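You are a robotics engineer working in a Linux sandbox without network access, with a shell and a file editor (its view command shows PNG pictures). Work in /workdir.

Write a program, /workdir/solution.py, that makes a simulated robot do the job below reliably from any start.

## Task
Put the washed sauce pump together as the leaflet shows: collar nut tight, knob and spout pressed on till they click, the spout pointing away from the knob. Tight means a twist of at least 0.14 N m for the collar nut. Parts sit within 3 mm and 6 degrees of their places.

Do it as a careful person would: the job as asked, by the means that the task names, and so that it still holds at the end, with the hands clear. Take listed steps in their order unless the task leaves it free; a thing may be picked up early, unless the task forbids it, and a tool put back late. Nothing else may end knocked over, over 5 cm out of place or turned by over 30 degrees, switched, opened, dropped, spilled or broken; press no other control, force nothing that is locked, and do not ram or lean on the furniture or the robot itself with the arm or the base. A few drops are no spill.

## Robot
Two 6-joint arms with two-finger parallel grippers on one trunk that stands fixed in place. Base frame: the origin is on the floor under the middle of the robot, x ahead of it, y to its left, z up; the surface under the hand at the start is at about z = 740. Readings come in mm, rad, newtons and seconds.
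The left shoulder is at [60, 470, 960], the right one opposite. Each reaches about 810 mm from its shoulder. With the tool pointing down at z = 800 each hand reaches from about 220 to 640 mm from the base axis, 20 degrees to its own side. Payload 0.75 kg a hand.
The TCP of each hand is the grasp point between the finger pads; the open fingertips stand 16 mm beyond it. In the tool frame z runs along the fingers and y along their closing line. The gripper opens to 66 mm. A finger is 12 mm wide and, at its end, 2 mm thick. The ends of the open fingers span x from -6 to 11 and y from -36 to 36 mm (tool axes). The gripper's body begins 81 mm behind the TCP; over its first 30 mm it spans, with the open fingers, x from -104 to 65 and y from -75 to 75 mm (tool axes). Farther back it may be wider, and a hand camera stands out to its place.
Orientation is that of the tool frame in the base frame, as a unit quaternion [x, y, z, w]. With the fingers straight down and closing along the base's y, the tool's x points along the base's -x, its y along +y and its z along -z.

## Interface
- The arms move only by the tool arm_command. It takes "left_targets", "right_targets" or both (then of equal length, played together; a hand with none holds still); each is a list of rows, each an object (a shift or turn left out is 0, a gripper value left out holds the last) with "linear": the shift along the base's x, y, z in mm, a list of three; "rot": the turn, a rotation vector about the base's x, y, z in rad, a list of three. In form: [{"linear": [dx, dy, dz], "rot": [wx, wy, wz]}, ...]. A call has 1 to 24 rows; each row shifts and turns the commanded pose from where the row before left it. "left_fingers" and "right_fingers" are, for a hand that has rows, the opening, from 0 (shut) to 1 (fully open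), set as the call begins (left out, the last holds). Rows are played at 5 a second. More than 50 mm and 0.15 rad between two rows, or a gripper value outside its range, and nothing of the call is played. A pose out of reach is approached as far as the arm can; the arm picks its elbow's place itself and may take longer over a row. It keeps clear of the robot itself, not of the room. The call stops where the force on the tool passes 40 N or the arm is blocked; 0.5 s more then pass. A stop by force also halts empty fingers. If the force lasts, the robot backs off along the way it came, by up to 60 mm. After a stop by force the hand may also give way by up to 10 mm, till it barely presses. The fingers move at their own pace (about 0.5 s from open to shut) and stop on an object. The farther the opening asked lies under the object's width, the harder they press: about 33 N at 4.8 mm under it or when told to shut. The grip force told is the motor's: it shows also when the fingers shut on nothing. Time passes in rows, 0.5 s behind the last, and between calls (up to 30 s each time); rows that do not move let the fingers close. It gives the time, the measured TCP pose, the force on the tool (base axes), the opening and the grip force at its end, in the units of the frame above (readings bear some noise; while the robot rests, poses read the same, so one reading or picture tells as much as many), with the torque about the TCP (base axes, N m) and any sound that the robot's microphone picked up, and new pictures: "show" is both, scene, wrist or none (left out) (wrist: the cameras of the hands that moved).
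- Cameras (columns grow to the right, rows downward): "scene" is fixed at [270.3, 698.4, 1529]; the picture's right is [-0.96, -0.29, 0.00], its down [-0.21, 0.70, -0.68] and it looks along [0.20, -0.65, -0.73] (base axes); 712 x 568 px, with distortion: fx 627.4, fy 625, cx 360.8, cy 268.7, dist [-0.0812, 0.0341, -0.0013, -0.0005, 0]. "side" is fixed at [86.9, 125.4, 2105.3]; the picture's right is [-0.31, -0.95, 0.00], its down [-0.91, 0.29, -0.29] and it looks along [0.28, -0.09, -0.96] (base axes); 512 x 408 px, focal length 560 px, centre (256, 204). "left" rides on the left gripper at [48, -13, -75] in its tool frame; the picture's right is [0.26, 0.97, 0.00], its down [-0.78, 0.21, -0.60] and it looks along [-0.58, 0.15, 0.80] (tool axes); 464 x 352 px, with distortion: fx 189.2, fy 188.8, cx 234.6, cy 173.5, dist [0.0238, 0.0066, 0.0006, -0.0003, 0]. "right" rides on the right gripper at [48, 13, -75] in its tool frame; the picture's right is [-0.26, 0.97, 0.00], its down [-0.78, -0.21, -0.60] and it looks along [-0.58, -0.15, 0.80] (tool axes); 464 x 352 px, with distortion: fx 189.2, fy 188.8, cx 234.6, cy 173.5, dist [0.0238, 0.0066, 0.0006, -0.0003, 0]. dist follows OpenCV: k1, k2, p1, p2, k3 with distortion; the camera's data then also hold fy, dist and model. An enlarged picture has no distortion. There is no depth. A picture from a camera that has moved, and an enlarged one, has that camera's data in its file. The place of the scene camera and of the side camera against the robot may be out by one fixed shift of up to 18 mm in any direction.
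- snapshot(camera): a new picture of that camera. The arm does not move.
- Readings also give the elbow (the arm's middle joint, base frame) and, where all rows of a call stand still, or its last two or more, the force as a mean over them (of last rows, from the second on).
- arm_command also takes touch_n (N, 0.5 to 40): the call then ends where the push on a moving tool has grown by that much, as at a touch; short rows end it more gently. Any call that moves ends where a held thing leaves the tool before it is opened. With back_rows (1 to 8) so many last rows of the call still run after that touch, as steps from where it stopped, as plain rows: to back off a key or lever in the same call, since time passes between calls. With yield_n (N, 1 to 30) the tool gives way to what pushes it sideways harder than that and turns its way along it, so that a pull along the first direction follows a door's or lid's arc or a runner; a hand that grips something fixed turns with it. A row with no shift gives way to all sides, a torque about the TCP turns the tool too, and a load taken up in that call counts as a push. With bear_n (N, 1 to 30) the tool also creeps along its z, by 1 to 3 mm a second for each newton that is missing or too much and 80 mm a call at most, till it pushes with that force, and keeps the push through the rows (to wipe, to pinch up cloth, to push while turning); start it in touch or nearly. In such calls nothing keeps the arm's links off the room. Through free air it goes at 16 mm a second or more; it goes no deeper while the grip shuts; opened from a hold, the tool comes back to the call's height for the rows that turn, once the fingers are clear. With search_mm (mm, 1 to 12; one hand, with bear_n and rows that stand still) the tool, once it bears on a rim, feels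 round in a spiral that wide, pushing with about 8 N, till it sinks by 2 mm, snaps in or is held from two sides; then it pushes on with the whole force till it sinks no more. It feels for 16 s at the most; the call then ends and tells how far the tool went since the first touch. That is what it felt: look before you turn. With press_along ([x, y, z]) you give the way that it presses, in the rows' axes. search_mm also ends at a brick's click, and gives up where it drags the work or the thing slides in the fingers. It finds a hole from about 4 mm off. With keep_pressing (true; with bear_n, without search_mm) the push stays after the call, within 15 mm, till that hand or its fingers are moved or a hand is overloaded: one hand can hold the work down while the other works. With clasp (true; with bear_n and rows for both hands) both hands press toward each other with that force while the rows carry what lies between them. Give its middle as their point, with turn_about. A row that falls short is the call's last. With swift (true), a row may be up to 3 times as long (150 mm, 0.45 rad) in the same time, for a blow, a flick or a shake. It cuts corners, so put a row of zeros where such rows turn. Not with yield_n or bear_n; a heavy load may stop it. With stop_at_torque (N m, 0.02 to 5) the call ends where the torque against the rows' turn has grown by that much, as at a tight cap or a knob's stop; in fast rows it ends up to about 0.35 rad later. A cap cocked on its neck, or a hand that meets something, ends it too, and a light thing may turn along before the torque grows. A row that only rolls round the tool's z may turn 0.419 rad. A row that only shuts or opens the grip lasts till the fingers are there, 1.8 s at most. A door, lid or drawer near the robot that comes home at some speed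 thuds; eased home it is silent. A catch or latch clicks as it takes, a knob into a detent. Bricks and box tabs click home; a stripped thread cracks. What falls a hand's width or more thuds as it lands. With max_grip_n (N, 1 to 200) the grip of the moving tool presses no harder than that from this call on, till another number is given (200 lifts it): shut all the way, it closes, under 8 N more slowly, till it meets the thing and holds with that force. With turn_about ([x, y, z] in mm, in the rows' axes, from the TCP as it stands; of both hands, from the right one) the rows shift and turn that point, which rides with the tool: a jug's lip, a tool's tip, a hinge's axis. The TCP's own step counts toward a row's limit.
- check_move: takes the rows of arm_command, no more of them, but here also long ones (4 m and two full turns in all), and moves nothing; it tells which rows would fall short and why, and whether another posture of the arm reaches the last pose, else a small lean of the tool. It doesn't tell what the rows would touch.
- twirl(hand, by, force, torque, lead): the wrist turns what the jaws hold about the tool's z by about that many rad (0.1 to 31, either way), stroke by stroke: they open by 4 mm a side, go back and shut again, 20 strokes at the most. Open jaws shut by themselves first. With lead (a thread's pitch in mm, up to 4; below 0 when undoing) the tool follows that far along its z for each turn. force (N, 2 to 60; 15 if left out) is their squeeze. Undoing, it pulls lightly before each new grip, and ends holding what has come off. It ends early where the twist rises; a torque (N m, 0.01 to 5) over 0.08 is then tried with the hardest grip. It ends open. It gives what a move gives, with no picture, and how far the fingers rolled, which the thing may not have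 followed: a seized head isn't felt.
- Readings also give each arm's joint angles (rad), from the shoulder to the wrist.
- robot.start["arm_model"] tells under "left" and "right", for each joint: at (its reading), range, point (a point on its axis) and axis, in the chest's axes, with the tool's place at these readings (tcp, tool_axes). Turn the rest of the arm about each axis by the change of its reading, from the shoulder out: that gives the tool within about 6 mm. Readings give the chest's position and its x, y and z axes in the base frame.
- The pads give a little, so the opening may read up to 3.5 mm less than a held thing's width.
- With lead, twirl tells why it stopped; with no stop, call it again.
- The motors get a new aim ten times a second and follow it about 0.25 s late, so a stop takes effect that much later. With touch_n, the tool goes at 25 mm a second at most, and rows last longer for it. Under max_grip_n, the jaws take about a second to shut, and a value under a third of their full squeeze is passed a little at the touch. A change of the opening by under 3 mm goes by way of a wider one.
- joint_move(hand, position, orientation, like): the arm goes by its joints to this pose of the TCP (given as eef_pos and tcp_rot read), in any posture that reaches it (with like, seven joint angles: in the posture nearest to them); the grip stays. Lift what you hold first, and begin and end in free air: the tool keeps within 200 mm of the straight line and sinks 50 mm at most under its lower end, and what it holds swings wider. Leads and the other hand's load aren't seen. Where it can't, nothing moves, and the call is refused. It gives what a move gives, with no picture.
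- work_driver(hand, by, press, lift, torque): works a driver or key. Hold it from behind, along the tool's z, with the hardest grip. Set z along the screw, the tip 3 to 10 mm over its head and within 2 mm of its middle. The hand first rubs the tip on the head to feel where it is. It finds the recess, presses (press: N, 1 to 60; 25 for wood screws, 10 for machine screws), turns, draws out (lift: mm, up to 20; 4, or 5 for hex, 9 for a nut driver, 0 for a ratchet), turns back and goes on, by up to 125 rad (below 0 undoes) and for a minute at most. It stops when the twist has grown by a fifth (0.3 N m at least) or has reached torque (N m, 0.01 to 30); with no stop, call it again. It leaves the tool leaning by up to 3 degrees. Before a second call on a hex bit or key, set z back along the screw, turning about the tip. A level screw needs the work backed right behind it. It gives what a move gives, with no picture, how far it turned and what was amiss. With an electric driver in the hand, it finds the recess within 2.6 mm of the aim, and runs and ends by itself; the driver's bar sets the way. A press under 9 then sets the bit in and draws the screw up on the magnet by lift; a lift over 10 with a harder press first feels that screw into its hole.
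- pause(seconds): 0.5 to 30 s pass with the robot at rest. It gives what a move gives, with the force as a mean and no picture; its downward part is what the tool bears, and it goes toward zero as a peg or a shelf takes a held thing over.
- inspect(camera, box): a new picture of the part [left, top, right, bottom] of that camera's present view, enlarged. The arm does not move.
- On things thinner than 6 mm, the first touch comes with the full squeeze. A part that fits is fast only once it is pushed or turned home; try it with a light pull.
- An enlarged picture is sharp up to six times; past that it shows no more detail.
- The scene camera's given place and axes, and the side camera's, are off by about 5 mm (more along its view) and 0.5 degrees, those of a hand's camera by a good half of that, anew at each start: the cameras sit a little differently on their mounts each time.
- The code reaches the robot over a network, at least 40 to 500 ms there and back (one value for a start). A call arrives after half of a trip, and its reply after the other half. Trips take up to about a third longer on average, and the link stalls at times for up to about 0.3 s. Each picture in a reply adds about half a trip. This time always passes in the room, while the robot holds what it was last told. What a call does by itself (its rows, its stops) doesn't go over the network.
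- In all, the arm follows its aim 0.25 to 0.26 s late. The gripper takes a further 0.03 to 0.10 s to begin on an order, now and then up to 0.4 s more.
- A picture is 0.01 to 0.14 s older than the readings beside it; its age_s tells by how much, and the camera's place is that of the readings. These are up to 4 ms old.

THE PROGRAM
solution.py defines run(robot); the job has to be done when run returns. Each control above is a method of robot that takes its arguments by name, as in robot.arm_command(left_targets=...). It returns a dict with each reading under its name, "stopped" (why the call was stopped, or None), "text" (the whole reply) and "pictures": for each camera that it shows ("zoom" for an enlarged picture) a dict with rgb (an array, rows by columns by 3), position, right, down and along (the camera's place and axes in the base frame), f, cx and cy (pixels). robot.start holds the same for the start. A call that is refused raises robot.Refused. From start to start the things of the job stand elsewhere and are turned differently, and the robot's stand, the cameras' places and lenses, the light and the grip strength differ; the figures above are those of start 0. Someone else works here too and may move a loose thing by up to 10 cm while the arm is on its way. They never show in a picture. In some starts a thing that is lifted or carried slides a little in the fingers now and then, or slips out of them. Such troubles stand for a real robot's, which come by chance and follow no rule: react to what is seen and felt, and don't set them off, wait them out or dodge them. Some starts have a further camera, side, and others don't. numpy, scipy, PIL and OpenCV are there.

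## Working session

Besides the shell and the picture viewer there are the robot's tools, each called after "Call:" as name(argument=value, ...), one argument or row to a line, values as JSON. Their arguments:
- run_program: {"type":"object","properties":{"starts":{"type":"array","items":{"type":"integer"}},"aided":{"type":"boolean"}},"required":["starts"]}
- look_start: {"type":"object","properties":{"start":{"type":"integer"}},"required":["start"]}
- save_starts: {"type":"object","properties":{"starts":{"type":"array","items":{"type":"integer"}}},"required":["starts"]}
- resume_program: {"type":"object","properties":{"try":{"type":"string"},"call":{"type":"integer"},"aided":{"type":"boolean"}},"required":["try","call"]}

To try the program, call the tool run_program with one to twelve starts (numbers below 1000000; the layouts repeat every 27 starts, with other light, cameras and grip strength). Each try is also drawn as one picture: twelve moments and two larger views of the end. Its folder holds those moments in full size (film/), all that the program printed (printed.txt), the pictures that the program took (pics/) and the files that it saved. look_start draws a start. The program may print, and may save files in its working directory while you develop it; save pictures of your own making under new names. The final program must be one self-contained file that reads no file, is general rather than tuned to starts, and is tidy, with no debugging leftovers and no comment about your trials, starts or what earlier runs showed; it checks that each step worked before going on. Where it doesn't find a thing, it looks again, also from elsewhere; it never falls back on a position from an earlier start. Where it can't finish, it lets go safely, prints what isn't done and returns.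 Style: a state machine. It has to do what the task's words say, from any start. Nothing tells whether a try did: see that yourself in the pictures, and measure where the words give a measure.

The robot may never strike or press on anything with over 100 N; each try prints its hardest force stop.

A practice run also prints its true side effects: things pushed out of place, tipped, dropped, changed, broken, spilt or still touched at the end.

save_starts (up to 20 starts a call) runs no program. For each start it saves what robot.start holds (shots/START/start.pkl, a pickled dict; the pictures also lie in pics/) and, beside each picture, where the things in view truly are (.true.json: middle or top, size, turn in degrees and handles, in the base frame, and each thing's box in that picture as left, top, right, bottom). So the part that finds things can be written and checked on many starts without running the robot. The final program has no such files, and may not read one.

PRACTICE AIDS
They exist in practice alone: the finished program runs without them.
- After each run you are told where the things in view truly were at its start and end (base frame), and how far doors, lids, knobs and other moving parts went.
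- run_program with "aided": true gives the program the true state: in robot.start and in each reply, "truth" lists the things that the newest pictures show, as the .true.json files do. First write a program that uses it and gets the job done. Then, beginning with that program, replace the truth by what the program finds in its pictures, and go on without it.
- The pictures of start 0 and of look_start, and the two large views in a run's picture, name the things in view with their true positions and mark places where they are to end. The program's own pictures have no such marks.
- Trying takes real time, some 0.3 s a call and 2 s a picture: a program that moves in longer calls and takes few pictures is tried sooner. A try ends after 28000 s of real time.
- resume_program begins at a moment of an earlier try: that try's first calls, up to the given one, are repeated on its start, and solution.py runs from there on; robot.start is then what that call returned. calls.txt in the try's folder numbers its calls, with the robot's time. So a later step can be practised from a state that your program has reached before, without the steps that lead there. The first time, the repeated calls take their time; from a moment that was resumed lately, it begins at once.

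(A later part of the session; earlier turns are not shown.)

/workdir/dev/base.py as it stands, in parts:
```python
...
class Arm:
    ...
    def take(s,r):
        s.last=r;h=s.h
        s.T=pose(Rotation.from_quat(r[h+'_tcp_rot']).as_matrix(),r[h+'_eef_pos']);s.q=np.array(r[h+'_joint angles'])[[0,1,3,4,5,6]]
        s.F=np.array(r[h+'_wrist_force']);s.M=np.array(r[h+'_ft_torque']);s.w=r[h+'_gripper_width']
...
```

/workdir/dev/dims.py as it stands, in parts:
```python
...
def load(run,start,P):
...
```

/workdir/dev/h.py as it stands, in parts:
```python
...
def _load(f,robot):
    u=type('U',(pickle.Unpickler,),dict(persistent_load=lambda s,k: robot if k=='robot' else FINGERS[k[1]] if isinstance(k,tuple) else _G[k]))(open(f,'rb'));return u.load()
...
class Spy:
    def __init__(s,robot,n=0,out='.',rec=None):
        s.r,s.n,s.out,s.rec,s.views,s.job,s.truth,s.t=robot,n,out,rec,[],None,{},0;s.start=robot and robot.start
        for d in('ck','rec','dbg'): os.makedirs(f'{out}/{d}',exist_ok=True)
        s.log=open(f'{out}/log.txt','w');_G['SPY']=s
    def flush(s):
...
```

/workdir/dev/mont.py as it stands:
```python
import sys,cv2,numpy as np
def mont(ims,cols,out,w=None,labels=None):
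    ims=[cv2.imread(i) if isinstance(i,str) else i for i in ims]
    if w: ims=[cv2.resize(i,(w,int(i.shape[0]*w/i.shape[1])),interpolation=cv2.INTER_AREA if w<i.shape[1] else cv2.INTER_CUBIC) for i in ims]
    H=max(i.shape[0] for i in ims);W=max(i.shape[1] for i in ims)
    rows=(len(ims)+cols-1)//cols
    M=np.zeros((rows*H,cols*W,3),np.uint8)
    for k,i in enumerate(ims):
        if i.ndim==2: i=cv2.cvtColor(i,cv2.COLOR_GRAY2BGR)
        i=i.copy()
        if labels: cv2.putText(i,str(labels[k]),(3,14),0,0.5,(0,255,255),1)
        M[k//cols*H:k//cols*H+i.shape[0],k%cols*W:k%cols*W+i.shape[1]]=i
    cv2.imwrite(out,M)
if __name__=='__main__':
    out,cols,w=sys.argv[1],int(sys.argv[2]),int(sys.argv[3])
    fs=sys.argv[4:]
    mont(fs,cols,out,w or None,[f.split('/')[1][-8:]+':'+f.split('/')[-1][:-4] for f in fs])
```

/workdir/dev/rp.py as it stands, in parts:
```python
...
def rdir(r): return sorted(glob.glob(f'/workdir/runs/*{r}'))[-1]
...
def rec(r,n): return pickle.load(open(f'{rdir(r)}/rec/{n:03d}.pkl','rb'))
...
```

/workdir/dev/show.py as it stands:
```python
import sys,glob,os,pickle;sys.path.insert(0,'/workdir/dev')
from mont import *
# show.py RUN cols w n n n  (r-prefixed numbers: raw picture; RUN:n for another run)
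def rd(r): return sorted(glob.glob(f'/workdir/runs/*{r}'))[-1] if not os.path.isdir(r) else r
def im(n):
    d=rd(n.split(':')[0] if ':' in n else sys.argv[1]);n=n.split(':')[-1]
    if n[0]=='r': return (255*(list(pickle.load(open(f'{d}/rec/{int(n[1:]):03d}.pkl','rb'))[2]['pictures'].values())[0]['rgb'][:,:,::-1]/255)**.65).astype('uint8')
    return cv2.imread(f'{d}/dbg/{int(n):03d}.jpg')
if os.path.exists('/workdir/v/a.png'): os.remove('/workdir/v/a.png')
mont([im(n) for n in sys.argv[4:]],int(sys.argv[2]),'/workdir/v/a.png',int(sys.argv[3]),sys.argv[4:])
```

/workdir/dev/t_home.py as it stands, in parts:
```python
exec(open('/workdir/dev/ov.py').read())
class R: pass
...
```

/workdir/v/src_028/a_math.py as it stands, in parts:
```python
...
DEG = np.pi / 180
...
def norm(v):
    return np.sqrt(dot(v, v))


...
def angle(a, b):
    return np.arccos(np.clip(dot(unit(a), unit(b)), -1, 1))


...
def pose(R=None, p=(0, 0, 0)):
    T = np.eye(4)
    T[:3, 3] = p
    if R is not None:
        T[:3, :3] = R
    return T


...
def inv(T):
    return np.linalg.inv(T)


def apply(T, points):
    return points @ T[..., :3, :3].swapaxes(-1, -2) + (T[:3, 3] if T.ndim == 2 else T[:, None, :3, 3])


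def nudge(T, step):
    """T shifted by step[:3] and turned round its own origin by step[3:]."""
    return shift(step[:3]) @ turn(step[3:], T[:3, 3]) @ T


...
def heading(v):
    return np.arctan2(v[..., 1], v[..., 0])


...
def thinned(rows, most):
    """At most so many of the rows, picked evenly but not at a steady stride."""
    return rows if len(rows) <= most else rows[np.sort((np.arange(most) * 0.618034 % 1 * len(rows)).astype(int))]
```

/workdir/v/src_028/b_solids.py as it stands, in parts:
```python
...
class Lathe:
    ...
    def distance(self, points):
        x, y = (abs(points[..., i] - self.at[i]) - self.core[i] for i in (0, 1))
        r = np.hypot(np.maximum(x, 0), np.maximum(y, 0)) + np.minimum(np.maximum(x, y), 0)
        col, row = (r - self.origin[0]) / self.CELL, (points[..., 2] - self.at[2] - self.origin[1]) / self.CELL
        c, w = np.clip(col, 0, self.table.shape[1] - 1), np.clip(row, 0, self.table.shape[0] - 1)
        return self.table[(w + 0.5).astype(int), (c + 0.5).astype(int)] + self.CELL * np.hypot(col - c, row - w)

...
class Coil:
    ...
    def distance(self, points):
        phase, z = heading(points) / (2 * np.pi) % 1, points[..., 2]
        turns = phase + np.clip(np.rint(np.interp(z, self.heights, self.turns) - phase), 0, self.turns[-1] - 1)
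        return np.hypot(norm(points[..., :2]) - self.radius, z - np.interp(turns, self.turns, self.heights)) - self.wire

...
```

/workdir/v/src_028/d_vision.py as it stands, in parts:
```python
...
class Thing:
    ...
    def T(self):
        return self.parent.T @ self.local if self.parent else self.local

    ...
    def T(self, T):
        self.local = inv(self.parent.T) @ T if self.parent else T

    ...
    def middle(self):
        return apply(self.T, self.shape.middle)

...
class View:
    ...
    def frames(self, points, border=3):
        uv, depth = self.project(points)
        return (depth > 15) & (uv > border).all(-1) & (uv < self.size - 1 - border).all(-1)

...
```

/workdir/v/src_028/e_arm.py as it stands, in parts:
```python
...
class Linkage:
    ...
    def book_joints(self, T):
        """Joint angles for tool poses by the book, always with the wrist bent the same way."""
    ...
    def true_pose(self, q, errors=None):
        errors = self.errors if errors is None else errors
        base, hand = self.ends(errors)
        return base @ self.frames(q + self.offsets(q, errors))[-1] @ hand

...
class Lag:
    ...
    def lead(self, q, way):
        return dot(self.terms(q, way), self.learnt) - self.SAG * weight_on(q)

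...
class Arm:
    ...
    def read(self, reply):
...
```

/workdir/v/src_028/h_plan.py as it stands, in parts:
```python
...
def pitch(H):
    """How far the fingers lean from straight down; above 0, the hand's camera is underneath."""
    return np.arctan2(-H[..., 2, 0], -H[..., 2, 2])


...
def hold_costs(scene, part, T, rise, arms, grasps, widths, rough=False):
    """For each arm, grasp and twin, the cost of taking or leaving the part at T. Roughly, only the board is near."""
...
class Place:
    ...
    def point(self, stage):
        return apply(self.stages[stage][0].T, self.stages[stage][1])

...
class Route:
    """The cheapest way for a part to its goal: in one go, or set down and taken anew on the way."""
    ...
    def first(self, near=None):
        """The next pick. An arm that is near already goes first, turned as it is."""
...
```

```bash
cd /workdir; W=170 dev/lg 028_start51 237 305 '^ *[0-9]+ (arm_command|inspect|snapshot|orient|find )' | head -90
```

```text
237 CHECK pump body right t=781
238 track eye 0.83 [-0.5 -1.2 0.][0.2 -0. 0.]
239 track jar 0.84 [-0.4 -0.4 -2.2][-0.3 -0.2 -0.3]
239 track pump body 0.79 [-1.3 1. 0.2][-0.2 -0.1 -0.2]
239 TRUE [523, -238, 799.0] -88.00 | body [-2 2] z760 t0 y-88
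239 NEXT_STEP pump body right t=781
239 MAKE_ROOM lid right t=781
239 PLAN lid right t=781
239 pick 0.33 right 4
239 true [516 18 768] t0 y-2 mine [509. 18. 766.]
239 APPROACH lid right t=781
245 close lid 0.81 91 [-0.7 0.7 2.][0.2 0.1 -0.3]
245 pick 0.35 right 4
245 TAKE lid right t=799
246 settle 1 [-0.8 0.9 1.4]
247 track lid 0.89 [-0.4 -0.2 -1.8][0.5 0.5 0.2]
248 settle 1 [-1.2 0.7 0.9]
249 grip 3.00 21.80 [-0.5 1. 0.5] F [-6.3 -6.8 1.9]
251 track lid 0.88 [-0.1 1.2 -0.9][0.1 0.8 0.4]
251 CARRY lid right t=811
253 track lid 0.70 [-0.3 0.5 0.2][0.5 0.4 0.2]
256 track jar 0.81 [0.4 1.5 2.1][-0.2 0.2 0.1]
257 track eye 0.90 [-0.9 0.1 1.1][0.1 -0. 0.2]
259 gauge 74 91 77 86 [1.9 2.5 1.3] [-0.4 0.6 -0.3] miss [-0.9 3.8 -17.5][-0.7 -1.1 0.7]
259 PUT lid right t=827
262 settle 3 [-0.3 -0.6 0.3]
264 gauge 78 81 79 71 [-1.3 -2.2 0.2] [-0.4 0.2 0.2] miss [1. 1.6 0.2][0.3 -0.2 0.2]
265 settle 1 [-0.4 -0.5 0.1]
267 gauge 79 82 81 71 [-0.9 1.4 -0.1] [0.1 -0. -0.3] miss [0.6 -1.9 0.1][-0.1 0.1 1.9]
269 settle 2 [0.7 0.5 0.2]
271 gauge 77 81 79 70 [-0.7 -0.9 0.2] [0.1 -0.1 -0.2] miss [1.4 1.3 0.1][-0.3 0.1 1.5]
273 settle 2 [-0.2 -0.1 -0.3]
275 gauge 81 84 75 69 [1.3 0.4 -0.2] [0. 0.1 0.4] miss [-1.2 -0.4 -0.1][-0.2 0.1 -1.6]
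276 stir [1.1 0.7 5.8] F [0.4 -0.2 4.6]
277 stir [1.6 1.8 4.9] F [2.6 1.9 5.4]
278 lower 9.74 F [0.1 1.3 9.2]
279 grip 22.90 0.10 [-1.3 -0.7 -5.4] F [-0.4 0.4 6.]
280 CHECK lid right t=871
281 track eye 0.39 [5.8 -1.3 5.8][0.9 0.2 -1.6]
281 track eye 0.42 [-1.6 0.4 1.8][-0.4 -0. 0.3]
281 TROUBLE the pump is not where it was
281 true [523 -234 881] t0 y-84 mine [517. -236. 854.]
281 TRUE [523, -238, 799.0] -88.00 | body [-1 2] z760 t0 y-88 | lid [0 4] z865 t0 y-84
281 RECOVER lid right t=871
282 SURVEY lid right t=875
303 SEARCH lid t=892
303 review 2 100/1.6 53/1.6 43/1.9 77/2.0 48/1.9 45/2.0 86/1.9 47/2.0 89/2.0 87/2.0
303 MAKE_ROOM lid t=892
303 PLAN lid t=892
303 pick 0.34 right 4
303 true [523 -234 881] t0 y-84 mine [517. -236. 854.]
303 APPROACH lid t=892
305 track jar 0.30 [-0.6 -1.1 0.4][-0.2 0.1 -1.7]
305 track jar 0.43 [2.9 0.4 3.][-0.7 0. 8.]
305 TROUBLE the pump is not where it was
305 true [523 -234 881] t0 y-84 mine [517. -236. 854.]
305 pick 0.34 right 4
305 RECOVER lid right t=938
```

```bash
cd /workdir; W=170 dev/lg 028_start53 0 126 '^ *[0-9]+ (arm_command|inspect|snapshot|orient|settle|find (ring|ball|spring|knob|spout|collar))' | head -90
```

```text
 0 CAMERAS scene right left
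 0 DROPS {}
 0 SURVEY t=0
 6 SEARCH pump body t=6
 6 find jar 0.70 [585. 44. 799.]
 6 find lid 0.71 [686. 280. 766.]
 6 find pump body 0.43 [633. -227. 808.]
 6 find plunger 0.77 [499. 229. 799.]
 6 review 1 71/0.8 42/0.4 64/0.8 84/0.9 72/1.0 76/1.0 85/1.0 76/1.0 0/0.0 86/1.0 86/1.0
 9 fingers 0.60 [1.7 -0.5 -0.1][0.2 0.3 0.2]
 21 fingers 0.64 [-2.9 0.2 -1.1][0.2 0.1 0.1]
 27 review 3 69/1.3 70/0.9 69/2.0 80/1.9 76/2.8 67/2.1 80/2.0 79/1.0 48/2.0 89/3.0 91/3.0
 47 review 5 76/2.2 68/1.3 69/2.1 80/2.8 76/2.8 71/2.6 79/2.3 81/1.6 50/2.0 91/3.0 91/4.0
 47 MAKE_ROOM pump body right t=101
 47 PLAN pump body right t=101
 47 pick 5.13 right 23
 47 true [622 -219 808] t0 y-64 mine [633. -227. 807.]
 47 APPROACH pump body right t=101
 51 close pump body 0.65 37 [0.6 -2.4 0.2][-0. 0.2 -0.2]
 51 pick 5.18 right 23
 51 TAKE pump body right t=123
 54 track pump body 0.72 [0. -0.3 -0.][-0.1 -0. 0.1]
 58 grip 22.60 26.30 [0.3 0.9 -0.] F [-10.6 -2.7 3.9]
 60 track pump body 0.72 [0.5 0.4 0.2][-0.2 -0.1 0.8]
 60 CARRY pump body right t=135
 63 track pump body 0.71 [-0.2 -0.1 -0.8][-0.2 0.5 0.5]
 66 track jar 0.90 [0.3 -0.3 0.5][0.2 0.1 0.1]
 67 track eye 0.90 [0.7 -0.3 -0.4][-0.1 -0.3 -0.1]
 69 gauge 71 79 0 81 [-4.1 -1.9 2.6] [0.1 -0.5 -0.2] miss [3.4 -1.4 -92.7][0.2 0.2 0.1]
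 69 PUT pump body right t=151
 73 gauge 74 78 76 89 [-0.5 1.1 0.1] [-0. 0.3 -0.] miss [-0.3 -0.7 -73.5][-0.1 -0.1 -0.1]
 79 gauge 61 76 72 89 [0.4 -0.2 -0.5] [0. -0.1 0.] miss [-1.2 0.1 -75.3][-0.1 0.3 -0.1]
 85 gauge 65 76 55 93 [0.4 2. 0.9] [-0.4 -0.5 -0.2] miss [0.5 -2.4 1.2][0.1 0.4 0.5]
 91 gauge 72 76 62 89 [-0.4 0.1 -0.7] [0.7 0.6 0.1] miss [0.3 0.3 -2.3][-0.8 -0.6 -0.]
 92 stir [-1. 1.4 -1.7] F [-10.2 -12.5 -1.4]
 93 lower 2.08 F [2. 1.6 4.7]
 94 grip 39.70 0.10 [-0.3 0.8 -0.] F [0.1 0.4 2.7]
 95 CHECK pump body right t=184
 96 track eye 0.84 [-1.1 -0.8 -0.4][0. -0.2 0.2]
 97 track jar 0.76 [-0.5 -0.9 0.7][-0.4 0.7 -0.3]
 97 track pump body 0.67 [-0.5 1. 0.4][0. 0.1 0.6]
 97 track pump body 0.67 [-0.5 1.1 0.4][0.1 0.2 0.6]
 97 track pump body 0.68 [-0.4 1.2 -14.6][0.2 0.1 0.5]
 97 TRUE [575, 50, 799.0] -90.00 | body [0 2] z760 t0 y-90
 97 NEXT_STEP pump body right t=184
 97 MAKE_ROOM lid right t=184
 97 PLAN lid right t=184
 97 TROUBLE neither hand can get at the lid
 97 true [674 286 767] t9 y157 mine None
 97 pick 4041771.35 left 4
 97 true [674 286 767] t9 y157 mine None
 97 RECOVER lid right t=184
 98 SURVEY lid right t=189
108 SEARCH lid t=206
108 find lid 0.51 [686. 280. 767.]
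108 tumbled lid 0.51 0.51 [686. 280. 767.] 9.31
108 review 1 50/0.8 71/0.8 85/0.9 72/1.0 78/1.0 86/1.0 76/1.0 0/0.0 86/1.0 86/1.0
125 tumbled lid 0.52 0.52 [686. 280. 767.] 9.67
125 review 3 51/1.2 69/2.0 83/1.9 79/2.8 72/2.1 82/2.0 77/1.0 51/2.0 91/3.0 91/3.0
125 MAKE_ROOM lid right t=243
125 PLAN lid right t=243
125 TROUBLE neither hand can get at the lid
125 true [674 286 767] t9 y157 mine None
125 pick 3816176.79 left 4
125 true [674 286 767] t9 y157 mine None
125 RECOVER lid right t=243
126 SURVEY lid right t=277
```

```bash
cd /workdir; python3 dev/show.py 028_start51 3 520 274 275 r281 r304 r305 r347
```

```text
Traceback (most recent call last):
  File "/workdir/dev/show.py", line 10, in <module>
    mont([im(n) for n in sys.argv[4:]],int(sys.argv[2]),'/workdir/v/a.png',int(sys.argv[3]),sys.argv[4:])
          ~~^^^
  File "/workdir/dev/show.py", line 7, in im
    if n[0]=='r': return (255*(list(pickle.load(open(f'{d}/rec/{int(n[1:]):03d}.pkl','rb'))[2]['pictures'].values())[0]['rgb'][:,:,::-1]/255)**.65).astype('uint8')
                               ~~~~~~~~~~~~~~~~~~~~~~~~~~~~~~~~~~~~~~~~~~~~~~~~~~~~~~~~~~~~~~~~~~~~~~~~~~~~~~~~~~~~~^^^
IndexError: list index out of range
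```

View /workdir/v/a.png

```text
The path /workdir/v/a.png does not exist. Please provide a valid path.
```

```bash
cd /workdir; python3 dev/show.py 028_start51 3 520 274 275 r281 r305 r347 r349
```

```text
(no output)
```

View /workdir/v/a.png

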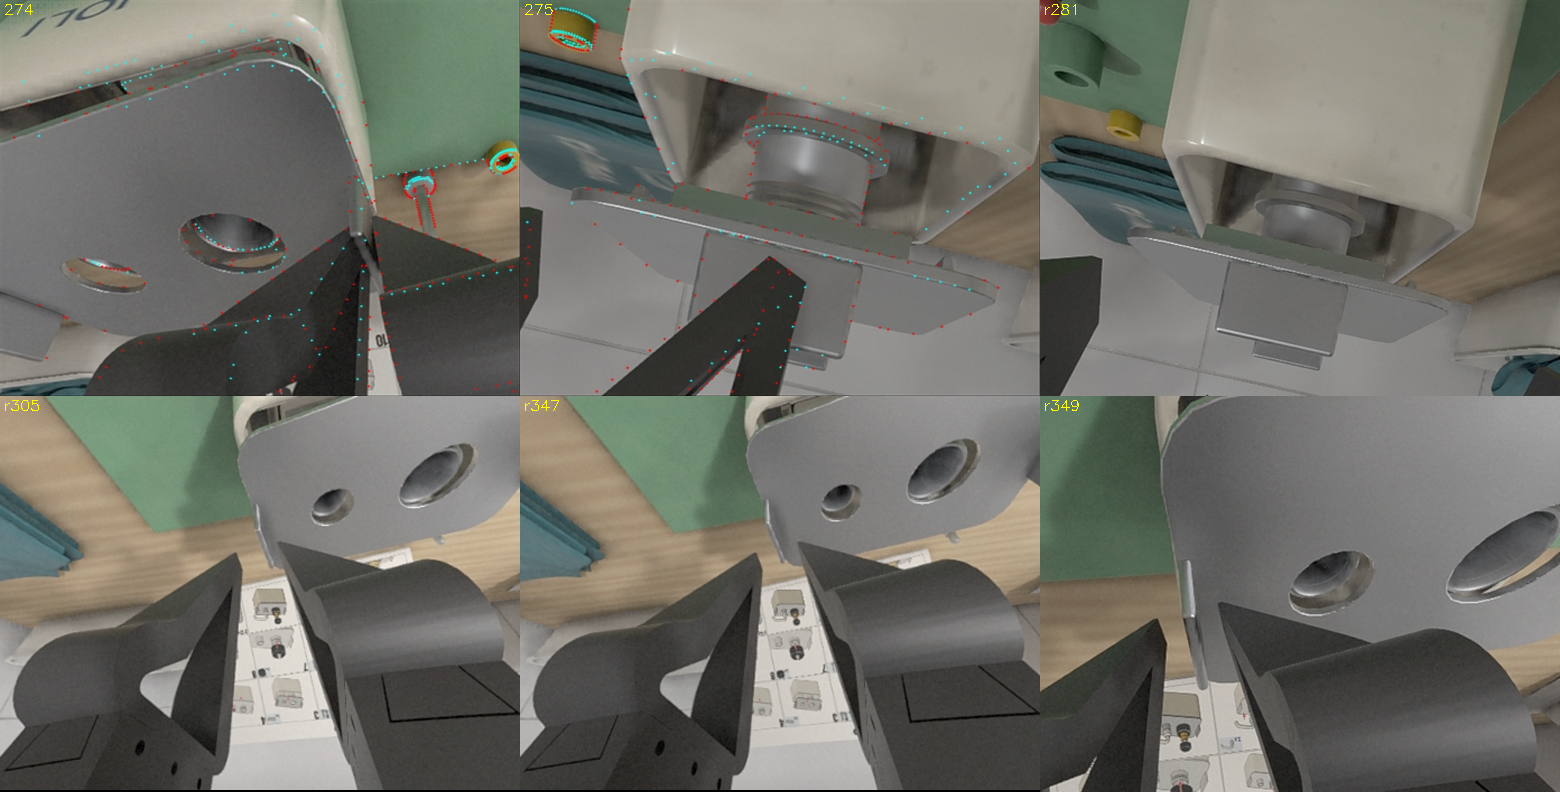

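```bash
cd /workdir; cat > dev/t_lidlow.py <<'E'
exec(open('/workdir/dev/ov.py').read())
import re
for d in sorted(glob.glob('/workdir/runs/0[12][0-9]_start*')):
    if not os.path.exists(d+'/log.txt') or int(os.path.basename(d)[:3])<20: continue
    L=open(d+'/log.txt').read().split('\n');inlid=False;out=[]
    for l in L:
        w=l.split()
        if len(w)<2: continue
        if w[1]=='PUT': inlid=w[2]=='lid';last=None;g=False;out=[]
        if inlid and w[1]=='gauge': g=l[l.index('miss'):]
        if inlid and w[1]=='settle': last=int(w[0])
        if inlid and g and w[1] in('stir','lower'):
            try: a=pickle.load(open(f'{d}/rec/{last:03d}.pkl','rb'));b=pickle.load(open(f'{d}/rec/{int(w[0]):03d}.pkl','rb'))
            except Exception: break
            nm='left' if 'left_targets' in a[1] else 'right'
            Ra,Rb=[Rotation.from_quat(x[2][nm+'_tcp_rot']) for x in (a,b)]
            rv=(Rb*Ra.inv()).as_rotvec()/DEG
            out.append(f"{w[1]} dz{b[2][nm+'_eef_pos'][2]-a[2][nm+'_eef_pos'][2]:.0f} tilt{norm(rv[:2]):.1f} yaw{rv[2]:.1f} w{b[2][nm+'_gripper_width']-a[2][nm+'_gripper_width']:.1f}")
            if w[1]=='lower': print(os.path.basename(d),w[2],' | '.join(out),re.sub(' +',' ',g))
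E
python3 dev/t_lidlow.py; sed -n 1,16p src/c_shapes.py; sed -n 43,54p src/c_shapes.py
```

```text
020_start1 -0.32 stir dz-17 tilt0.0 yaw0.1 w0.0 | lower dz-36 tilt0.1 yaw-0.1 w0.0 miss [ 0.7 0.4 -2.4][-0.1 -0. -0.2]
020_start14 1.71 stir dz-16 tilt1.0 yaw0.2 w0.0 | lower dz-33 tilt0.8 yaw0.1 w0.0 miss [-0.4 0.7 -2.4][0.8 0.7 0.1]
# ---------------------------------------------------------------- what the pump, its board and the hands look like

TABLE, BOARD_TOP = 740.0, 752.0
BARREL_X, OUTLET_X, MOUTH = -25.0, 30.0, 112.0
NUT_HOME, THREAD = 90.5, 3.0
JAR_FLOOR, JAR_RIM, LID_SKIRT = 8.0, 95.0, 7.0


def jar_guide(side, across, width, length):
    section = (0, JAR_FLOOR), (0, 12), (3.8, 21.7), (7.5, 19.5), (7.4, JAR_FLOOR)
    return Hull("cream", [((side * (width + u), v)[::-1 if across else 1]) + (z,)
                          for v in (-length, length) for u, z in section])


def finger_sides(z):
    """The inner and the outer face of a finger, from the side of the opening."""
JAR = Shape(Lathe("cream", [(0, 0), (9.1, 0), (14, 4.9), (14, 93.5), (12.7, JAR_RIM), (9.8, JAR_RIM), (8.5, 93.5),
                            (8.5, JAR_FLOOR), (0, JAR_FLOOR)], core=(61, 36)),
            *[jar_guide(side, *size) for side in (-1, 1) for size in ((True, 19, 44), (False, 44, 19))])
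BODY = Shape(Lathe("steel", slab(2, 0, 15, 1), core=(40.7, 16)),
             Lathe("steel", [(13.9, 15), (16, 15), (16, 84), (19.5, 84), (19.5, 87), (16, 87), (16, 110.5),
                             (14.5, MOUTH), (13.9, MOUTH)], (BARREL_X, 0, 0)),
             Lathe("steel", [(9.4, 15), (11.5, 15), (11.5, 110.5), (10, MOUTH), (9.4, MOUTH)], (OUTLET_X, 0, 0)))
LID = Shape(Lathe("steel", [(0, LID_SKIRT), (14.4, LID_SKIRT), (14.4, 10), (0, 10)], core=(61.6, 36.6)),
            *[box("steel", (x - 1.5, -17.3, 10), (x + 1.5, 17.3, 31.5)) for x in (-74, 74)],
            *[box("steel", (x - 1, -28, 0), (x + 1, 28, LID_SKIRT)) for x in (-65, 65)],
            *[box("steel", (-51.5, y - 1, 0), (51.5, y + 1, LID_SKIRT)) for y in (-39.5, 39.5)],
            holes=tuple(Lathe("steel", [(0, LID_SKIRT), (r, LID_SKIRT), (r, 10), (0, 10)], (x, 0, 0))Traceback (most recent call last):
  File "/workdir/dev/t_lidlow.py", line 16, in <module>
    Ra,Rb=[Rotation.from_quat(x[2][nm+'_tcp_rot']) for x in (a,b)]
                              ~~~~^^^^^^^^^^^^^^^
KeyError: 'left_tcp_rot'
```

```bash
cd /workdir; python3 dev/show.py 028_start53 2 700 6 114 027_start26:x 2>/dev/null || (ls runs/028_start53/dbg | head -20 | tr '\n' ' '; python3 dev/show.py 028_start53 1 900 6)
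```

```text
006.jpg 006.pkl 009.jpg 009.pkl 011.jpg 011.pkl 015.jpg 015.pkl 021.jpg 021.pkl 023.jpg 023.pkl 027.jpg 027.pkl 033.jpg 033.pkl 037.jpg 037.pkl 043.jpg 043.pkl 
```

View /workdir/v/a.png

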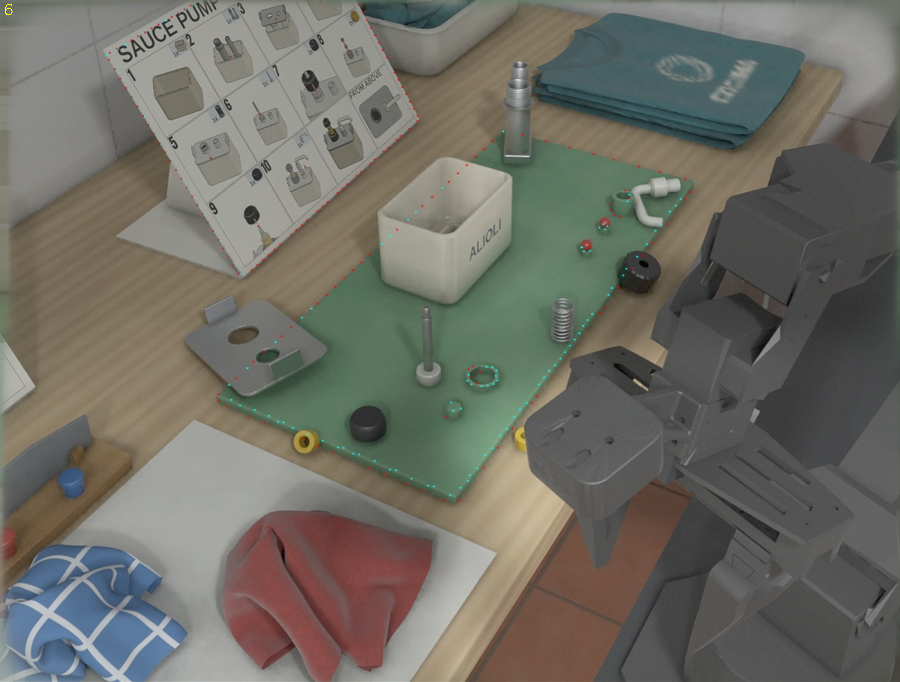

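```bash
cd /workdir; sed -i "s/            nm='left' if 'left_targets' in a\[1\] else 'right'/            nm='left' if 'left_targets' in a[1] else 'right'\n            if nm+'_tcp_rot' not in a[2] or nm+'_tcp_rot' not in b[2]: continue/" dev/t_lidlow.py; python3 dev/t_lidlow.py | tail -40; cat > /tmp/t.py <<'E'
exec(open('/workdir/dev/ov.py').read())
job=_load(rdir('028_start53')+'/ck/097_plan.pkl',SPY);s=job.scene;p=s.lid
print(p.T.round(2),heading(p.T[:,0])/DEG,s.jar.T.round(2),s.leaflet.T.round(1))
for flip in pose(),p.alike[0]:
    p.T=p.T@flip
    r=Route(s,job.arms,p,job.steps[0].place,[])
    st=hold_costs(s,p,p.T,45,job.arms,p.grasps,p.widths).min(-1)
    for sg in -1,1:
        m=p.grasps[:,0,3]*sg>0
        print('tab',sg,'start',st[:,m].min(1),'last',r.last[:,m].min(1))
    print(r.first().cost,len(r.costs),sorted(np.round(list(r.rest.values()),1))[:8])
    print(sorted({tuple(pl.point(0).round()) for pl in r.costs}))
E
python3 /tmp/t.py
```

```text
020_start1 -0.32 stir dz-17 tilt0.0 yaw0.1 w0.0 | lower dz-36 tilt0.1 yaw-0.1 w0.0 miss [ 0.7 0.4 -2.4][-0.1 -0. -0.2]
020_start14 1.71 stir dz-16 tilt1.0 yaw0.2 w0.0 | lower dz-33 tilt0.8 yaw0.1 w0.0 miss [-0.4 0.7 -2.4][0.8 0.7 0.1]
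020_start18 0.48 stir dz-11 tilt0.3 yaw0.8 w0.0 | lower dz-33 tilt0.4 yaw1.3 w0.0 miss [-0.6 0.6 -0.3][0.2 0.4 0.8]
020_start7 2.05 stir dz-12 tilt1.0 yaw-0.5 w0.0 | lower dz-30 tilt1.1 yaw-0.6 w0.0 miss [ 0.7 -0.8 0.3][ 0.1 -0.9 -0.7]
022_start27 2.73 stir dz-15 tilt0.6 yaw0.4 w0.0 | lower dz-32 tilt0.6 yaw0.3 w0.0 miss [ 0.3 0.2 -1.7][ 0.2 -0.2 0.1]
022_start28 2.70 stir dz-14 tilt0.0 yaw-0.1 w0.0 | lower dz-31 tilt0.2 yaw0.2 w0.0 miss [-0.4 0.1 -0.5][ 0. -0. -0.]
022_start30 2.71 stir dz-11 tilt0.2 yaw0.2 w0.0 | lower dz-29 tilt0.2 yaw0.2 w0.0 miss [ 0. -0.1 1.3][-0.2 0.1 0.1]
022_start34 2.07 stir dz-10 tilt0.5 yaw0.2 w-0.1 | stir dz-16 tilt0.1 yaw0.0 w0.0 | lower dz-34 tilt0.0 yaw0.1 w0.0 miss [-0. 0.6 -3.1][0.2 0. 0.1]
022_start41 2.36 stir dz-7 tilt1.0 yaw0.2 w-0.1 | stir dz-14 tilt0.5 yaw0.0 w-0.1 | lower dz-31 tilt0.6 yaw0.3 w0.0 miss [ 0.6 -0.6 0.3][ 0.1 0.5 -0.2]
022_start43 2.94 stir dz-12 tilt0.5 yaw0.7 w0.0 | lower dz-32 tilt0.1 yaw0.5 w0.0 miss [ 0.7 0.2 -1.9][0. 0. 0.1]
022_start45 2.02 stir dz-13 tilt0.6 yaw0.5 w0.0 | lower dz-35 tilt0.6 yaw0.7 w0.0 miss [ 0.8 0. -4.1][-0. 0.8 0.1]
022_start46 1.68 stir dz-16 tilt0.5 yaw-0.1 w0.0 | lower dz-32 tilt0.5 yaw-0.1 w0.0 miss [-0.5 -0.2 -0.6][-0.1 -0.1 -0.1]
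023_start31 3.27 stir dz-8 tilt1.0 yaw-0.5 w0.0 | stir dz-11 tilt0.4 yaw-0.2 w0.0 | lower dz-32 tilt0.4 yaw-0.5 w0.0 miss [-0.4 -0.6 -1.3][-0.1 -0.1 -0.3]
023_start33 1.62 stir dz-12 tilt0.2 yaw0.1 w0.0 | lower dz-29 tilt0.3 yaw-0.0 w0.0 miss [ 0. -0.5 2.1][-0.1 -0.2 0.1]
023_start35 2.69 stir dz-7 tilt1.1 yaw0.1 w0.0 | stir dz-14 tilt0.2 yaw-0.2 w0.0 | lower dz-31 tilt0.4 yaw-0.2 w0.0 miss [ 0.5 -0.8 -0.6][-0. -0.1 0.1]
023_start36 2.68 stir dz-13 tilt0.3 yaw-0.1 w0.0 | lower dz-30 tilt0.7 yaw-0.4 w0.0 miss [ 0.5 -0.4 0.8][-0.3 -0.2 0.1]
023_start37 1.75 stir dz-9 tilt0.7 yaw-0.2 w0.0 | stir dz-19 tilt0.7 yaw0.1 w0.0 | lower dz-33 tilt0.5 yaw0.1 w0.0 miss [ 0.1 0.7 -0.8][0.5 0.2 0.2]
023_start38 10.25 stir dz-6 tilt1.0 yaw0.0 w-0.2 | stir dz-13 tilt0.4 yaw0.2 w-0.2 | lower dz-23 tilt0.9 yaw0.2 w0.0 miss [-0.5 0.9 -0.6][ 0. -0. 0.1]
023_start39 2.29 stir dz-16 tilt0.1 yaw-0.1 w0.0 | lower dz-31 tilt0.4 yaw-0.1 w0.0 miss [ 0.3 -0.9 -0.4][ 0.1 -0.2 0. ]
023_start40 3.93 stir dz-6 tilt1.5 yaw-0.1 w0.0 | stir dz-14 tilt0.5 yaw0.0 w0.0 | lower dz-29 tilt0.8 yaw-0.2 w0.0 miss [-0.6 -0.4 0.5][ 0.1 -0.3 -0.2]
025_start44 2.24 stir dz-12 tilt0.3 yaw-0.1 w0.0 | lower dz-30 tilt0.3 yaw-0.2 w0.0 miss [-1. 0.5 -0.3][ 0.3 0.2 -0.1]
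025_start59 2.90 stir dz-15 tilt0.0 yaw0.0 w0.0 | lower dz-32 tilt0.2 yaw-0.1 w0.0 miss [-1. 0.4 -1.2][ 0.1 -0. -0. ]
025_start70 3.03 stir dz-11 tilt0.1 yaw0.1 w0.0 | lower dz-28 tilt0.1 yaw0.0 w0.0 miss [-0.4 -0.5 1.5][ 0.1 -0. -0.1]
026_start29 2.61 stir dz-9 tilt0.9 yaw-0.0 w0.0 | stir dz-16 tilt0.3 yaw0.0 w0.0 | lower dz-32 tilt0.1 yaw-0.1 w0.0 miss [-0.1 0.7 -1.6][-0.2 0.3 -0.1]
026_start42 1.93 stir dz-15 tilt0.6 yaw0.1 w0.0 | lower dz-32 tilt0.3 yaw0.1 w0.0 miss [-0.3 -0.1 -0.4][-0.2 0. 0.2]
026_start55 4.43 stir dz-13 tilt0.8 yaw-0.2 w0.2 | stir dz-13 tilt0.8 yaw-0.4 w0.0 | lower dz-33 tilt0.2 yaw-0.5 w0.2 miss [-0.5 0.9 -3.5][-0.1 -0. -0.2]
026_start57 3.20 stir dz-6 tilt1.2 yaw-0.2 w-0.1 | stir dz-14 tilt0.1 yaw-0.1 w0.0 | lower dz-30 tilt0.4 yaw0.0 w0.0 miss [-0.6 0.1 0.5][ 0. -0.1 -0. ]
026_start60 2.98 stir dz-11 tilt0.4 yaw-0.3 w0.0 | lower dz-29 tilt0.4 yaw-0.2 w0.0 miss [ 0.1 -0.6 1.6][ 0.1 0.1 -0.1]
026_start64 0.93 stir dz-9 tilt1.2 yaw0.3 w0.0 | stir dz-20 tilt1.5 yaw0.3 w0.0 | lower dz-33 tilt1.3 yaw0.3 w0.0 miss [ 0.6 -0.3 -2.3][-1.5 0.5 0.2]
026_start68 1.90 stir dz-16 tilt0.7 yaw0.2 w0.0 | lower dz-32 tilt0.5 yaw0.2 w0.0 miss [-0.4 0.8 -1.5][-0.4 0.2 0.2]
028_start47 2.51 stir dz-13 tilt0.7 yaw0.3 w0.0 | lower dz-31 tilt0.3 yaw0.4 w0.0 miss [-0.7 -0.4 -1.2][-0.1 0.3 0.1]
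028_start48 2.28 stir dz-12 tilt0.3 yaw0.3 w0.0 | lower dz-28 tilt0.3 yaw0.4 w0.0 miss [0.7 0.1 3.1][-0.3 0.1 0.3]
028_start49 3.13 stir dz-16 tilt0.5 yaw0.1 w0.0 | lower dz-31 tilt0.8 yaw0.2 w0.0 miss [-0.2 -0.8 -0.1][-0.6 0.1 0. ]
028_start51 9.74 stir dz-8 tilt0.3 yaw-1.4 w0.0 | stir dz-10 tilt0.7 yaw-0.9 w0.3 | lower dz-23 tilt1.0 yaw-0.7 w2.9 miss [-1.2 -0.4 -0.1][-0.2 0.1 -1.6]
028_start52 2.29 stir dz-13 tilt0.5 yaw0.6 w0.0 | lower dz-30 tilt0.5 yaw0.7 w0.0 miss [-0.2 0.4 0.9][-0.1 -0.2 0.2]
028_start64 2.61 stir dz-8 tilt0.5 yaw0.2 w0.0 | lower dz-29 tilt0.5 yaw0.1 w0.0 miss [-0.4 -0.2 1.4][-0. 0.1 0.1]
028_start95 2.55 stir dz-7 tilt0.6 yaw-0.1 w0.0 | stir dz-7 tilt0.7 yaw0.3 w0.0 | stir dz-7 tilt0.5 yaw0.3 w0.0 | stir dz-11 tilt0.1 yaw0.0 w0.0 | lower dz-32 tilt0.1 yaw-0.2 w0.0 miss [-0. -0.4 -0.8][-0.2 -0.1 -0.1]
[[ -0.9  -0.4   0.2 683.4]
 [  0.4  -0.9  -0.  279.9]
 [  0.1   0.1   1.  751. ]
 [  0.    0.    0.    1. ]] 156.40548962370426 [[ -0.    1.    0.  589. ]
 [ -1.   -0.    0.   40.5]
 [  0.   -0.    1.  749.7]
 [  0.    0.    0.    1. ]] [[  1.   -0.    0.  796.6]
 [  0.    1.    0.  -38.2]
 [ -0.   -0.    1.  739.9]
 [  0.    0.    0.    1. ]]
tab -1 start [9.7e+14 8.0e+14] last [      0.3 6372758.6]
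tab 1 start [7.2e+00 4.2e+13] last [8.7 1.9]
4041771.346090927 16 [np.float64(0.0), np.float64(9.6), np.float64(9.7), np.float64(10.0), np.float64(14.6), np.float64(14.7), np.float64(15.0), np.float64(15.2)]
[(np.float64(520.0), np.float64(-136.0), np.float64(752.0)), (np.float64(580.0), np.float64(-166.0), np.float64(752.0)), (np.float64(625.0), np.float64(-121.0), np.float64(752.0))]
tab -1 start [7.2e+00 4.2e+13] last [      0.3 6372758.6]
tab 1 start [9.7e+14 8.0e+14] last [8.7 1.9]
8.496235742305219 16 [np.float64(0.0), np.float64(9.6), np.float64(9.7), np.float64(10.0), np.float64(14.6), np.float64(14.7), np.float64(15.0), np.float64(15.2)]
[(np.float64(520.0), np.float64(-136.0), np.float64(752.0)), (np.float64(580.0), np.float64(-166.0), np.float64(752.0)), (np.float64(625.0), np.float64(-121.0), np.float64(752.0))]
```

```bash
cd /workdir; for d in runs/0*; do [ -f $d/log.txt ] && grep -H -A1 'left the tool' $d/log.txt | grep -v '^--' | cut -c1-120 | sed 's/the commanded.*//;s/runs.//;s/log.txt//;s/  */ /g' | grep -v '^026' ; done | head -40; W=170 dev/lg 028_start53 581 602 '^ *[0-9]+ (inspect|snapshot|orient)' | head -40;  W=170 dev/lg 028_start48 120 132 '^ *[0-9]+ (inspect|snapshot|orient)' | head -30
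```

```text
019_start2/: 82 ! stopped in row 5 (left hand): the held thing left the tool; 
019_start2/: 82 TROUBLE the left arm was stopped in row 5 (left hand): the held thing left the tool; the com
019_start2/- 82 true [535 308 768] t0 y-76 mine [550. 316. 817.]
025_start42/: 46 TROUBLE the held thing left the tool
025_start42/- 46 true [ 510 -328 771] t89 y-137 mine [ 524. -329. 836.]
025_start42/:153 TROUBLE the held thing left the tool
025_start42/-153 true [566 -43 820] t52 y-94 mine [ 552. -104. 965.]
025_start42/:499 TROUBLE the held thing left the tool
025_start42/-499 true [493 -68 864] t68 y102 mine [520. -66. 997.]
025_start59/:738 TROUBLE the held thing left the tool
025_start59/-738 true [496 -23 921] t14 y161 mine [501. -40. 932.]
025_start66/:114 TROUBLE the held thing left the tool
025_start66/-114 true [659 156 820] t56 y-98 mine [659. 135. 975.]
025_start66/:391 TROUBLE the held thing left the tool
025_start66/-391 true [ 501 -661 23] t90 y165 mine [ 597. 92. 1111.]
025_start68/:176 TROUBLE the held thing left the tool
025_start68/-176 true [385 99 768] t0 y-44 mine [392. 101. 797.]
025_start68/:207 ! stopped in row 9 (right hand): the held thing left the tool; 
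025_start68/:207 TROUBLE the right arm was stopped in row 9 (right hand): the held thing left the tool; the 
025_start68/-207 true [459 93 814] t47 y-80 mine [457. 58. 985.]
025_start70/:119 TROUBLE the held thing left the tool
025_start70/-119 true [524 76 787] t103 y-140 [390 -95 766] t0 y90 mine [528. 69. 881.]
028_start48/:131 ! stopped in row 9 (left hand): the held thing left the tool; 
028_start48/:131 TROUBLE the left arm was stopped in row 9 (left hand): the held thing left the tool; the co
028_start48/-131 true [556 159 768] t0 y-28 mine [576. -25. 939.]
028_start53/:600 ! stopped in row 9 (left hand): the held thing left the tool; 
028_start53/:600 TROUBLE the left arm was stopped in row 9 (left hand): the held thing left the tool; the co
028_start53/-600 true [563 213 768] t0 y4 mine [630. 118. 917.]
581 track lid 0.91 [-0.2 -0.2 -1.4][-0.2 0.9 0.]
581 CARRY lid left t=1690
581 RELAY [625. 209. 752.]
583 track lid 0.84 [1.1 -0.1 -1.2][1.5 -0.9 0.3]
583 PUT lid left t=1694
586 settle 3 [0.6 -1.2 -0.9]
587 lower -1.00 F [-9.1 4.5 1.9]
588 grip 21.10 0.20 [2.3 -1. -0.] F [-4.3 2.3 1.7]
589 PLAN lid left t=1704
589 pick 4.31 left 4
589 true [612 218 768] t0 y0 mine [625. 209. 768.]
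589 APPROACH lid left t=1704
593 close lid 0.83 66 [-2.4 2.3 -0.2][0. 0.2 -0.2]
593 pick 3.36 left 4
593 TAKE lid left t=1711
594 settle 1 [-1.1 -0. -2.9]
595 track lid 0.93 [0.1 0.2 -0.9][0.4 -0.2 -0.6]
596 settle 1 [-0.3 1.6 -0.9]
597 grip 3.10 26.10 [-0.1 0.1 -0.2] F [-5.2 3.2 4.3]
599 track lid 0.92 [-0. -0.6 -0.2][0.1 0.1 -1.]
599 CARRY lid left t=1720
600 ! stopped in row 9 (left hand): the held thing left the tool; the commanded pose is now the measured one
600 TROUBLE the left arm was stopped in row 9 (left hand): the held thing left the tool; the commanded pose is now the measured one
600 true [563 213 768] t0 y4 mine [630. 118. 917.]
124 close lid 0.81 51 [0.4 0.7 -0.4][0.2 0. -0.4]
124 pick 3.82 left 4
124 TAKE lid left t=226
125 settle 1 [0.7 2. -0.5]
126 track lid 0.89 [-0.1 -0. 0.1][0.4 0.1 0.1]
127 settle 1 [0.3 0.9 -0.3]
128 grip 3.00 33.20 [0.2 0.8 -0.3] F [-1.8 0.8 3.2]
130 track lid 0.81 [-0.2 -0. -1.1][0.2 0.5 -0.4]
130 CARRY lid left t=235
131 ! stopped in row 9 (left hand): the held thing left the tool; the commanded pose is now the measured one
131 TROUBLE the left arm was stopped in row 9 (left hand): the held thing left the tool; the commanded pose is now the measured one
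131 true [556 159 768] t0 y-28 mine [576. -25. 939.]
131 RECOVER lid left t=239
132 grip 17.10 0.00 [0.1 1.9 0.1] F [-0.4 1.6 0.4]
```

```bash
cd /workdir; cat > /tmp/t.py <<'E'
exec(open('/workdir/dev/ov.py').read())
for r,n in ('028_start53',599),('028_start48',130):
    job=_load(rdir(r)+f'/ck/{n}_carry.pkl',SPY);s=job.scene;p=s.lid;a=job.arm
    nm,k,rp=rec(r,n+1);T=a.links.frames(a.aim)[-1]
    print(r,p.middle.round(),'pitch',pitch(a.hand.T)/DEG,'jar',s.jar.middle.round(),'tab in hand',apply(p.local,np.array([[-74,0,31.5],[74,0,31.5]])).round(1), rp['text'][:300])
    for i,row in enumerate(k['left_targets']):
        T=nudge(T,np.r_[row['linear'],row['rot']]);q=a.links.book_joints(T);q=q-a.lag.lead(q,0);H=a.links.true_pose(q);L=H@p.local
        P=apply(L,thinned(p.shape.skin,800));g=min((t.distance(P).min(),getattr(t,'name','board')) for t in s.things if t is not p)
        print(i+1,apply(L,p.shape.middle).round(),round(angle(L[:3,2],Z)/DEG),round(heading(L[:,0])/DEG),round(g[0]),g[1],q.round(2))
E
python3 /tmp/t.py
```

```text
028_start53 [623. 210. 808.] pitch 22.993538833449335 jar [576.  14. 799.] tab in hand [[  -1.9   -0.1    1.6]
 [   0.5 -148.     0.9]] t: 1722.7
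left_eef_pos: [556.3, 166.3, 927.3]
left_tcp_rot: [-0.466, 0.869, 0.024, 0.166]
left_wrist_force: [4.7, -3.3, 2.5]
left_ft_torque: [-0.11, -0.01, -0.12]
left_gripper_width: 0.0
left_grasp_force: 20.0
left_joint angles: [0.658, 0.822, 0.0, 0.764, -0.325, 1.464, 1.663]
left_elbow: [266.1, 31
1 [630. 209. 850.] 3 -2 52 plunger [ 0.6  0.9  0.8 -0.3  1.6  2.2]
2 [633. 207. 883.] 6 -2 62 plunger [ 0.6  0.9  0.8 -0.3  1.6  2.2]
3 [634. 193. 889.] 7 -6 67 plunger [ 0.6  0.9  0.8 -0.3  1.6  2.1]
4 [635. 179. 895.] 7 -10 62 jar [ 0.6  0.9  0.8 -0.3  1.6  2.1]
5 [636. 159. 904.] 8 -18 56 jar [ 0.6  0.8  0.8 -0.3  1.5  1.9]
6 [634. 138. 913.] 8 -26 59 jar [ 0.7  0.8  0.8 -0.3  1.5  1.8]
7 [631. 119. 923.] 8 -34 56 pump body [ 0.7  0.8  0.8 -0.3  1.5  1.7]
8 [626. 100. 933.] 8 -42 56 pump body [ 0.7  0.8  0.8 -0.3  1.4  1.6]
9 [620.  82. 943.] 8 -51 60 pump body [ 0.7  0.8  0.7 -0.3  1.4  1.4]
10 [612.  65. 954.] 8 -59 66 pump body [ 0.7  0.8  0.7 -0.3  1.4  1.3]
11 [604.  50. 965.] 7 -67 76 pump body [ 0.7  0.8  0.7 -0.3  1.4  1.2]
12 [595.  36. 975.] 7 -75 87 pump body [ 0.7  0.8  0.7 -0.3  1.3  1. ]
13 [585.  24. 986.] 7 -83 101 pump body [ 0.7  0.7  0.7 -0.3  1.3  0.9]
14 [575.  13. 996.] 7 -91 111 pump body [ 0.7  0.7  0.7 -0.3  1.3  0.8]
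15 [576.  12. 969.] 5 -90 86 pump body [ 0.7  0.8  0.7 -0.3  1.3  0.8]
16 [576.  12. 941.] 3 -90 59 pump body [ 0.7  0.8  0.7 -0.3  1.3  0.8]
17 [576.  12. 904.] 0 -90 24 pump body [ 0.7  0.9  0.7 -0.3  1.3  0.8]
18 [576.  12. 904.] 0 -90 24 pump body [ 0.7  0.9  0.7 -0.3  1.3  0.8]
028_start48 [600. 162. 809.] pitch 53.203639228514035 jar [ 529. -115.  797.] tab in hand [[  -3.7   -0.1    3.5]
 [  -2.  -148.1    3.6]] t: 238.8
left_eef_pos: [538.4, 54.8, 945.1]
left_tcp_rot: [-0.213, 0.882, 0.018, 0.42]
left_wrist_force: [5.7, -6.5, 1.5]
left_ft_torque: [0.0, -0.01, -0.1]
left_gripper_width: 0.0
left_grasp_force: 25.9
left_joint angles: [0.942, 0.867, 0.0, 0.82, -0.866, 1.23, 1.625]
left_elbow: [217.1, 253.9, 110
1 [606. 160. 852.] 3 -29 81 board [ 0.8  0.9  1.  -0.9  1.5  2.1]
2 [608. 157. 884.] 6 -29 107 plunger [ 0.8  0.9  1.  -0.9  1.5  2.1]
3 [607. 114. 897.] 7 -37 76 plunger [ 0.8  0.9  0.9 -0.9  1.5  2. ]
4 [603.  78. 908.] 7 -44 62 plunger [ 0.9  0.9  0.9 -0.9  1.4  1.9]
5 [597.  43. 920.] 8 -52 63 plunger [ 0.9  0.9  0.9 -0.9  1.4  1.8]
6 [588.   9. 934.] 8 -59 73 pump body [ 0.9  0.9  0.8 -0.9  1.3  1.7]
7 [577. -25. 950.] 7 -67 76 pump body [ 0.9  0.9  0.8 -0.9  1.2  1.6]
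8 [563. -56. 967.] 7 -75 83 pump body [ 1.   0.8  0.8 -0.9  1.2  1.5]
9 [546. -87. 985.] 7 -82 101 pump body [ 1.   0.8  0.7 -0.9  1.1  1.4]
10 [ 528. -115. 1003.] 7 -90 119 pump body [ 1.   0.8  0.7 -0.9  1.1  1.4]
11 [ 528. -116.  971.] 5 -89 89 pump body [ 1.   0.9  0.7 -0.9  1.1  1.4]
12 [ 529. -116.  939.] 2 -89 59 pump body [ 1.   0.9  0.7 -0.9  1.1  1.4]
13 [ 528. -115.  900.] 1 -89 21 pump body [ 1.   1.   0.7 -0.9  1.1  1.4]
14 [ 528. -115.  900.] 1 -89 21 pump body [ 1.   1.   0.7 -0.9  1.1  1.4]
```

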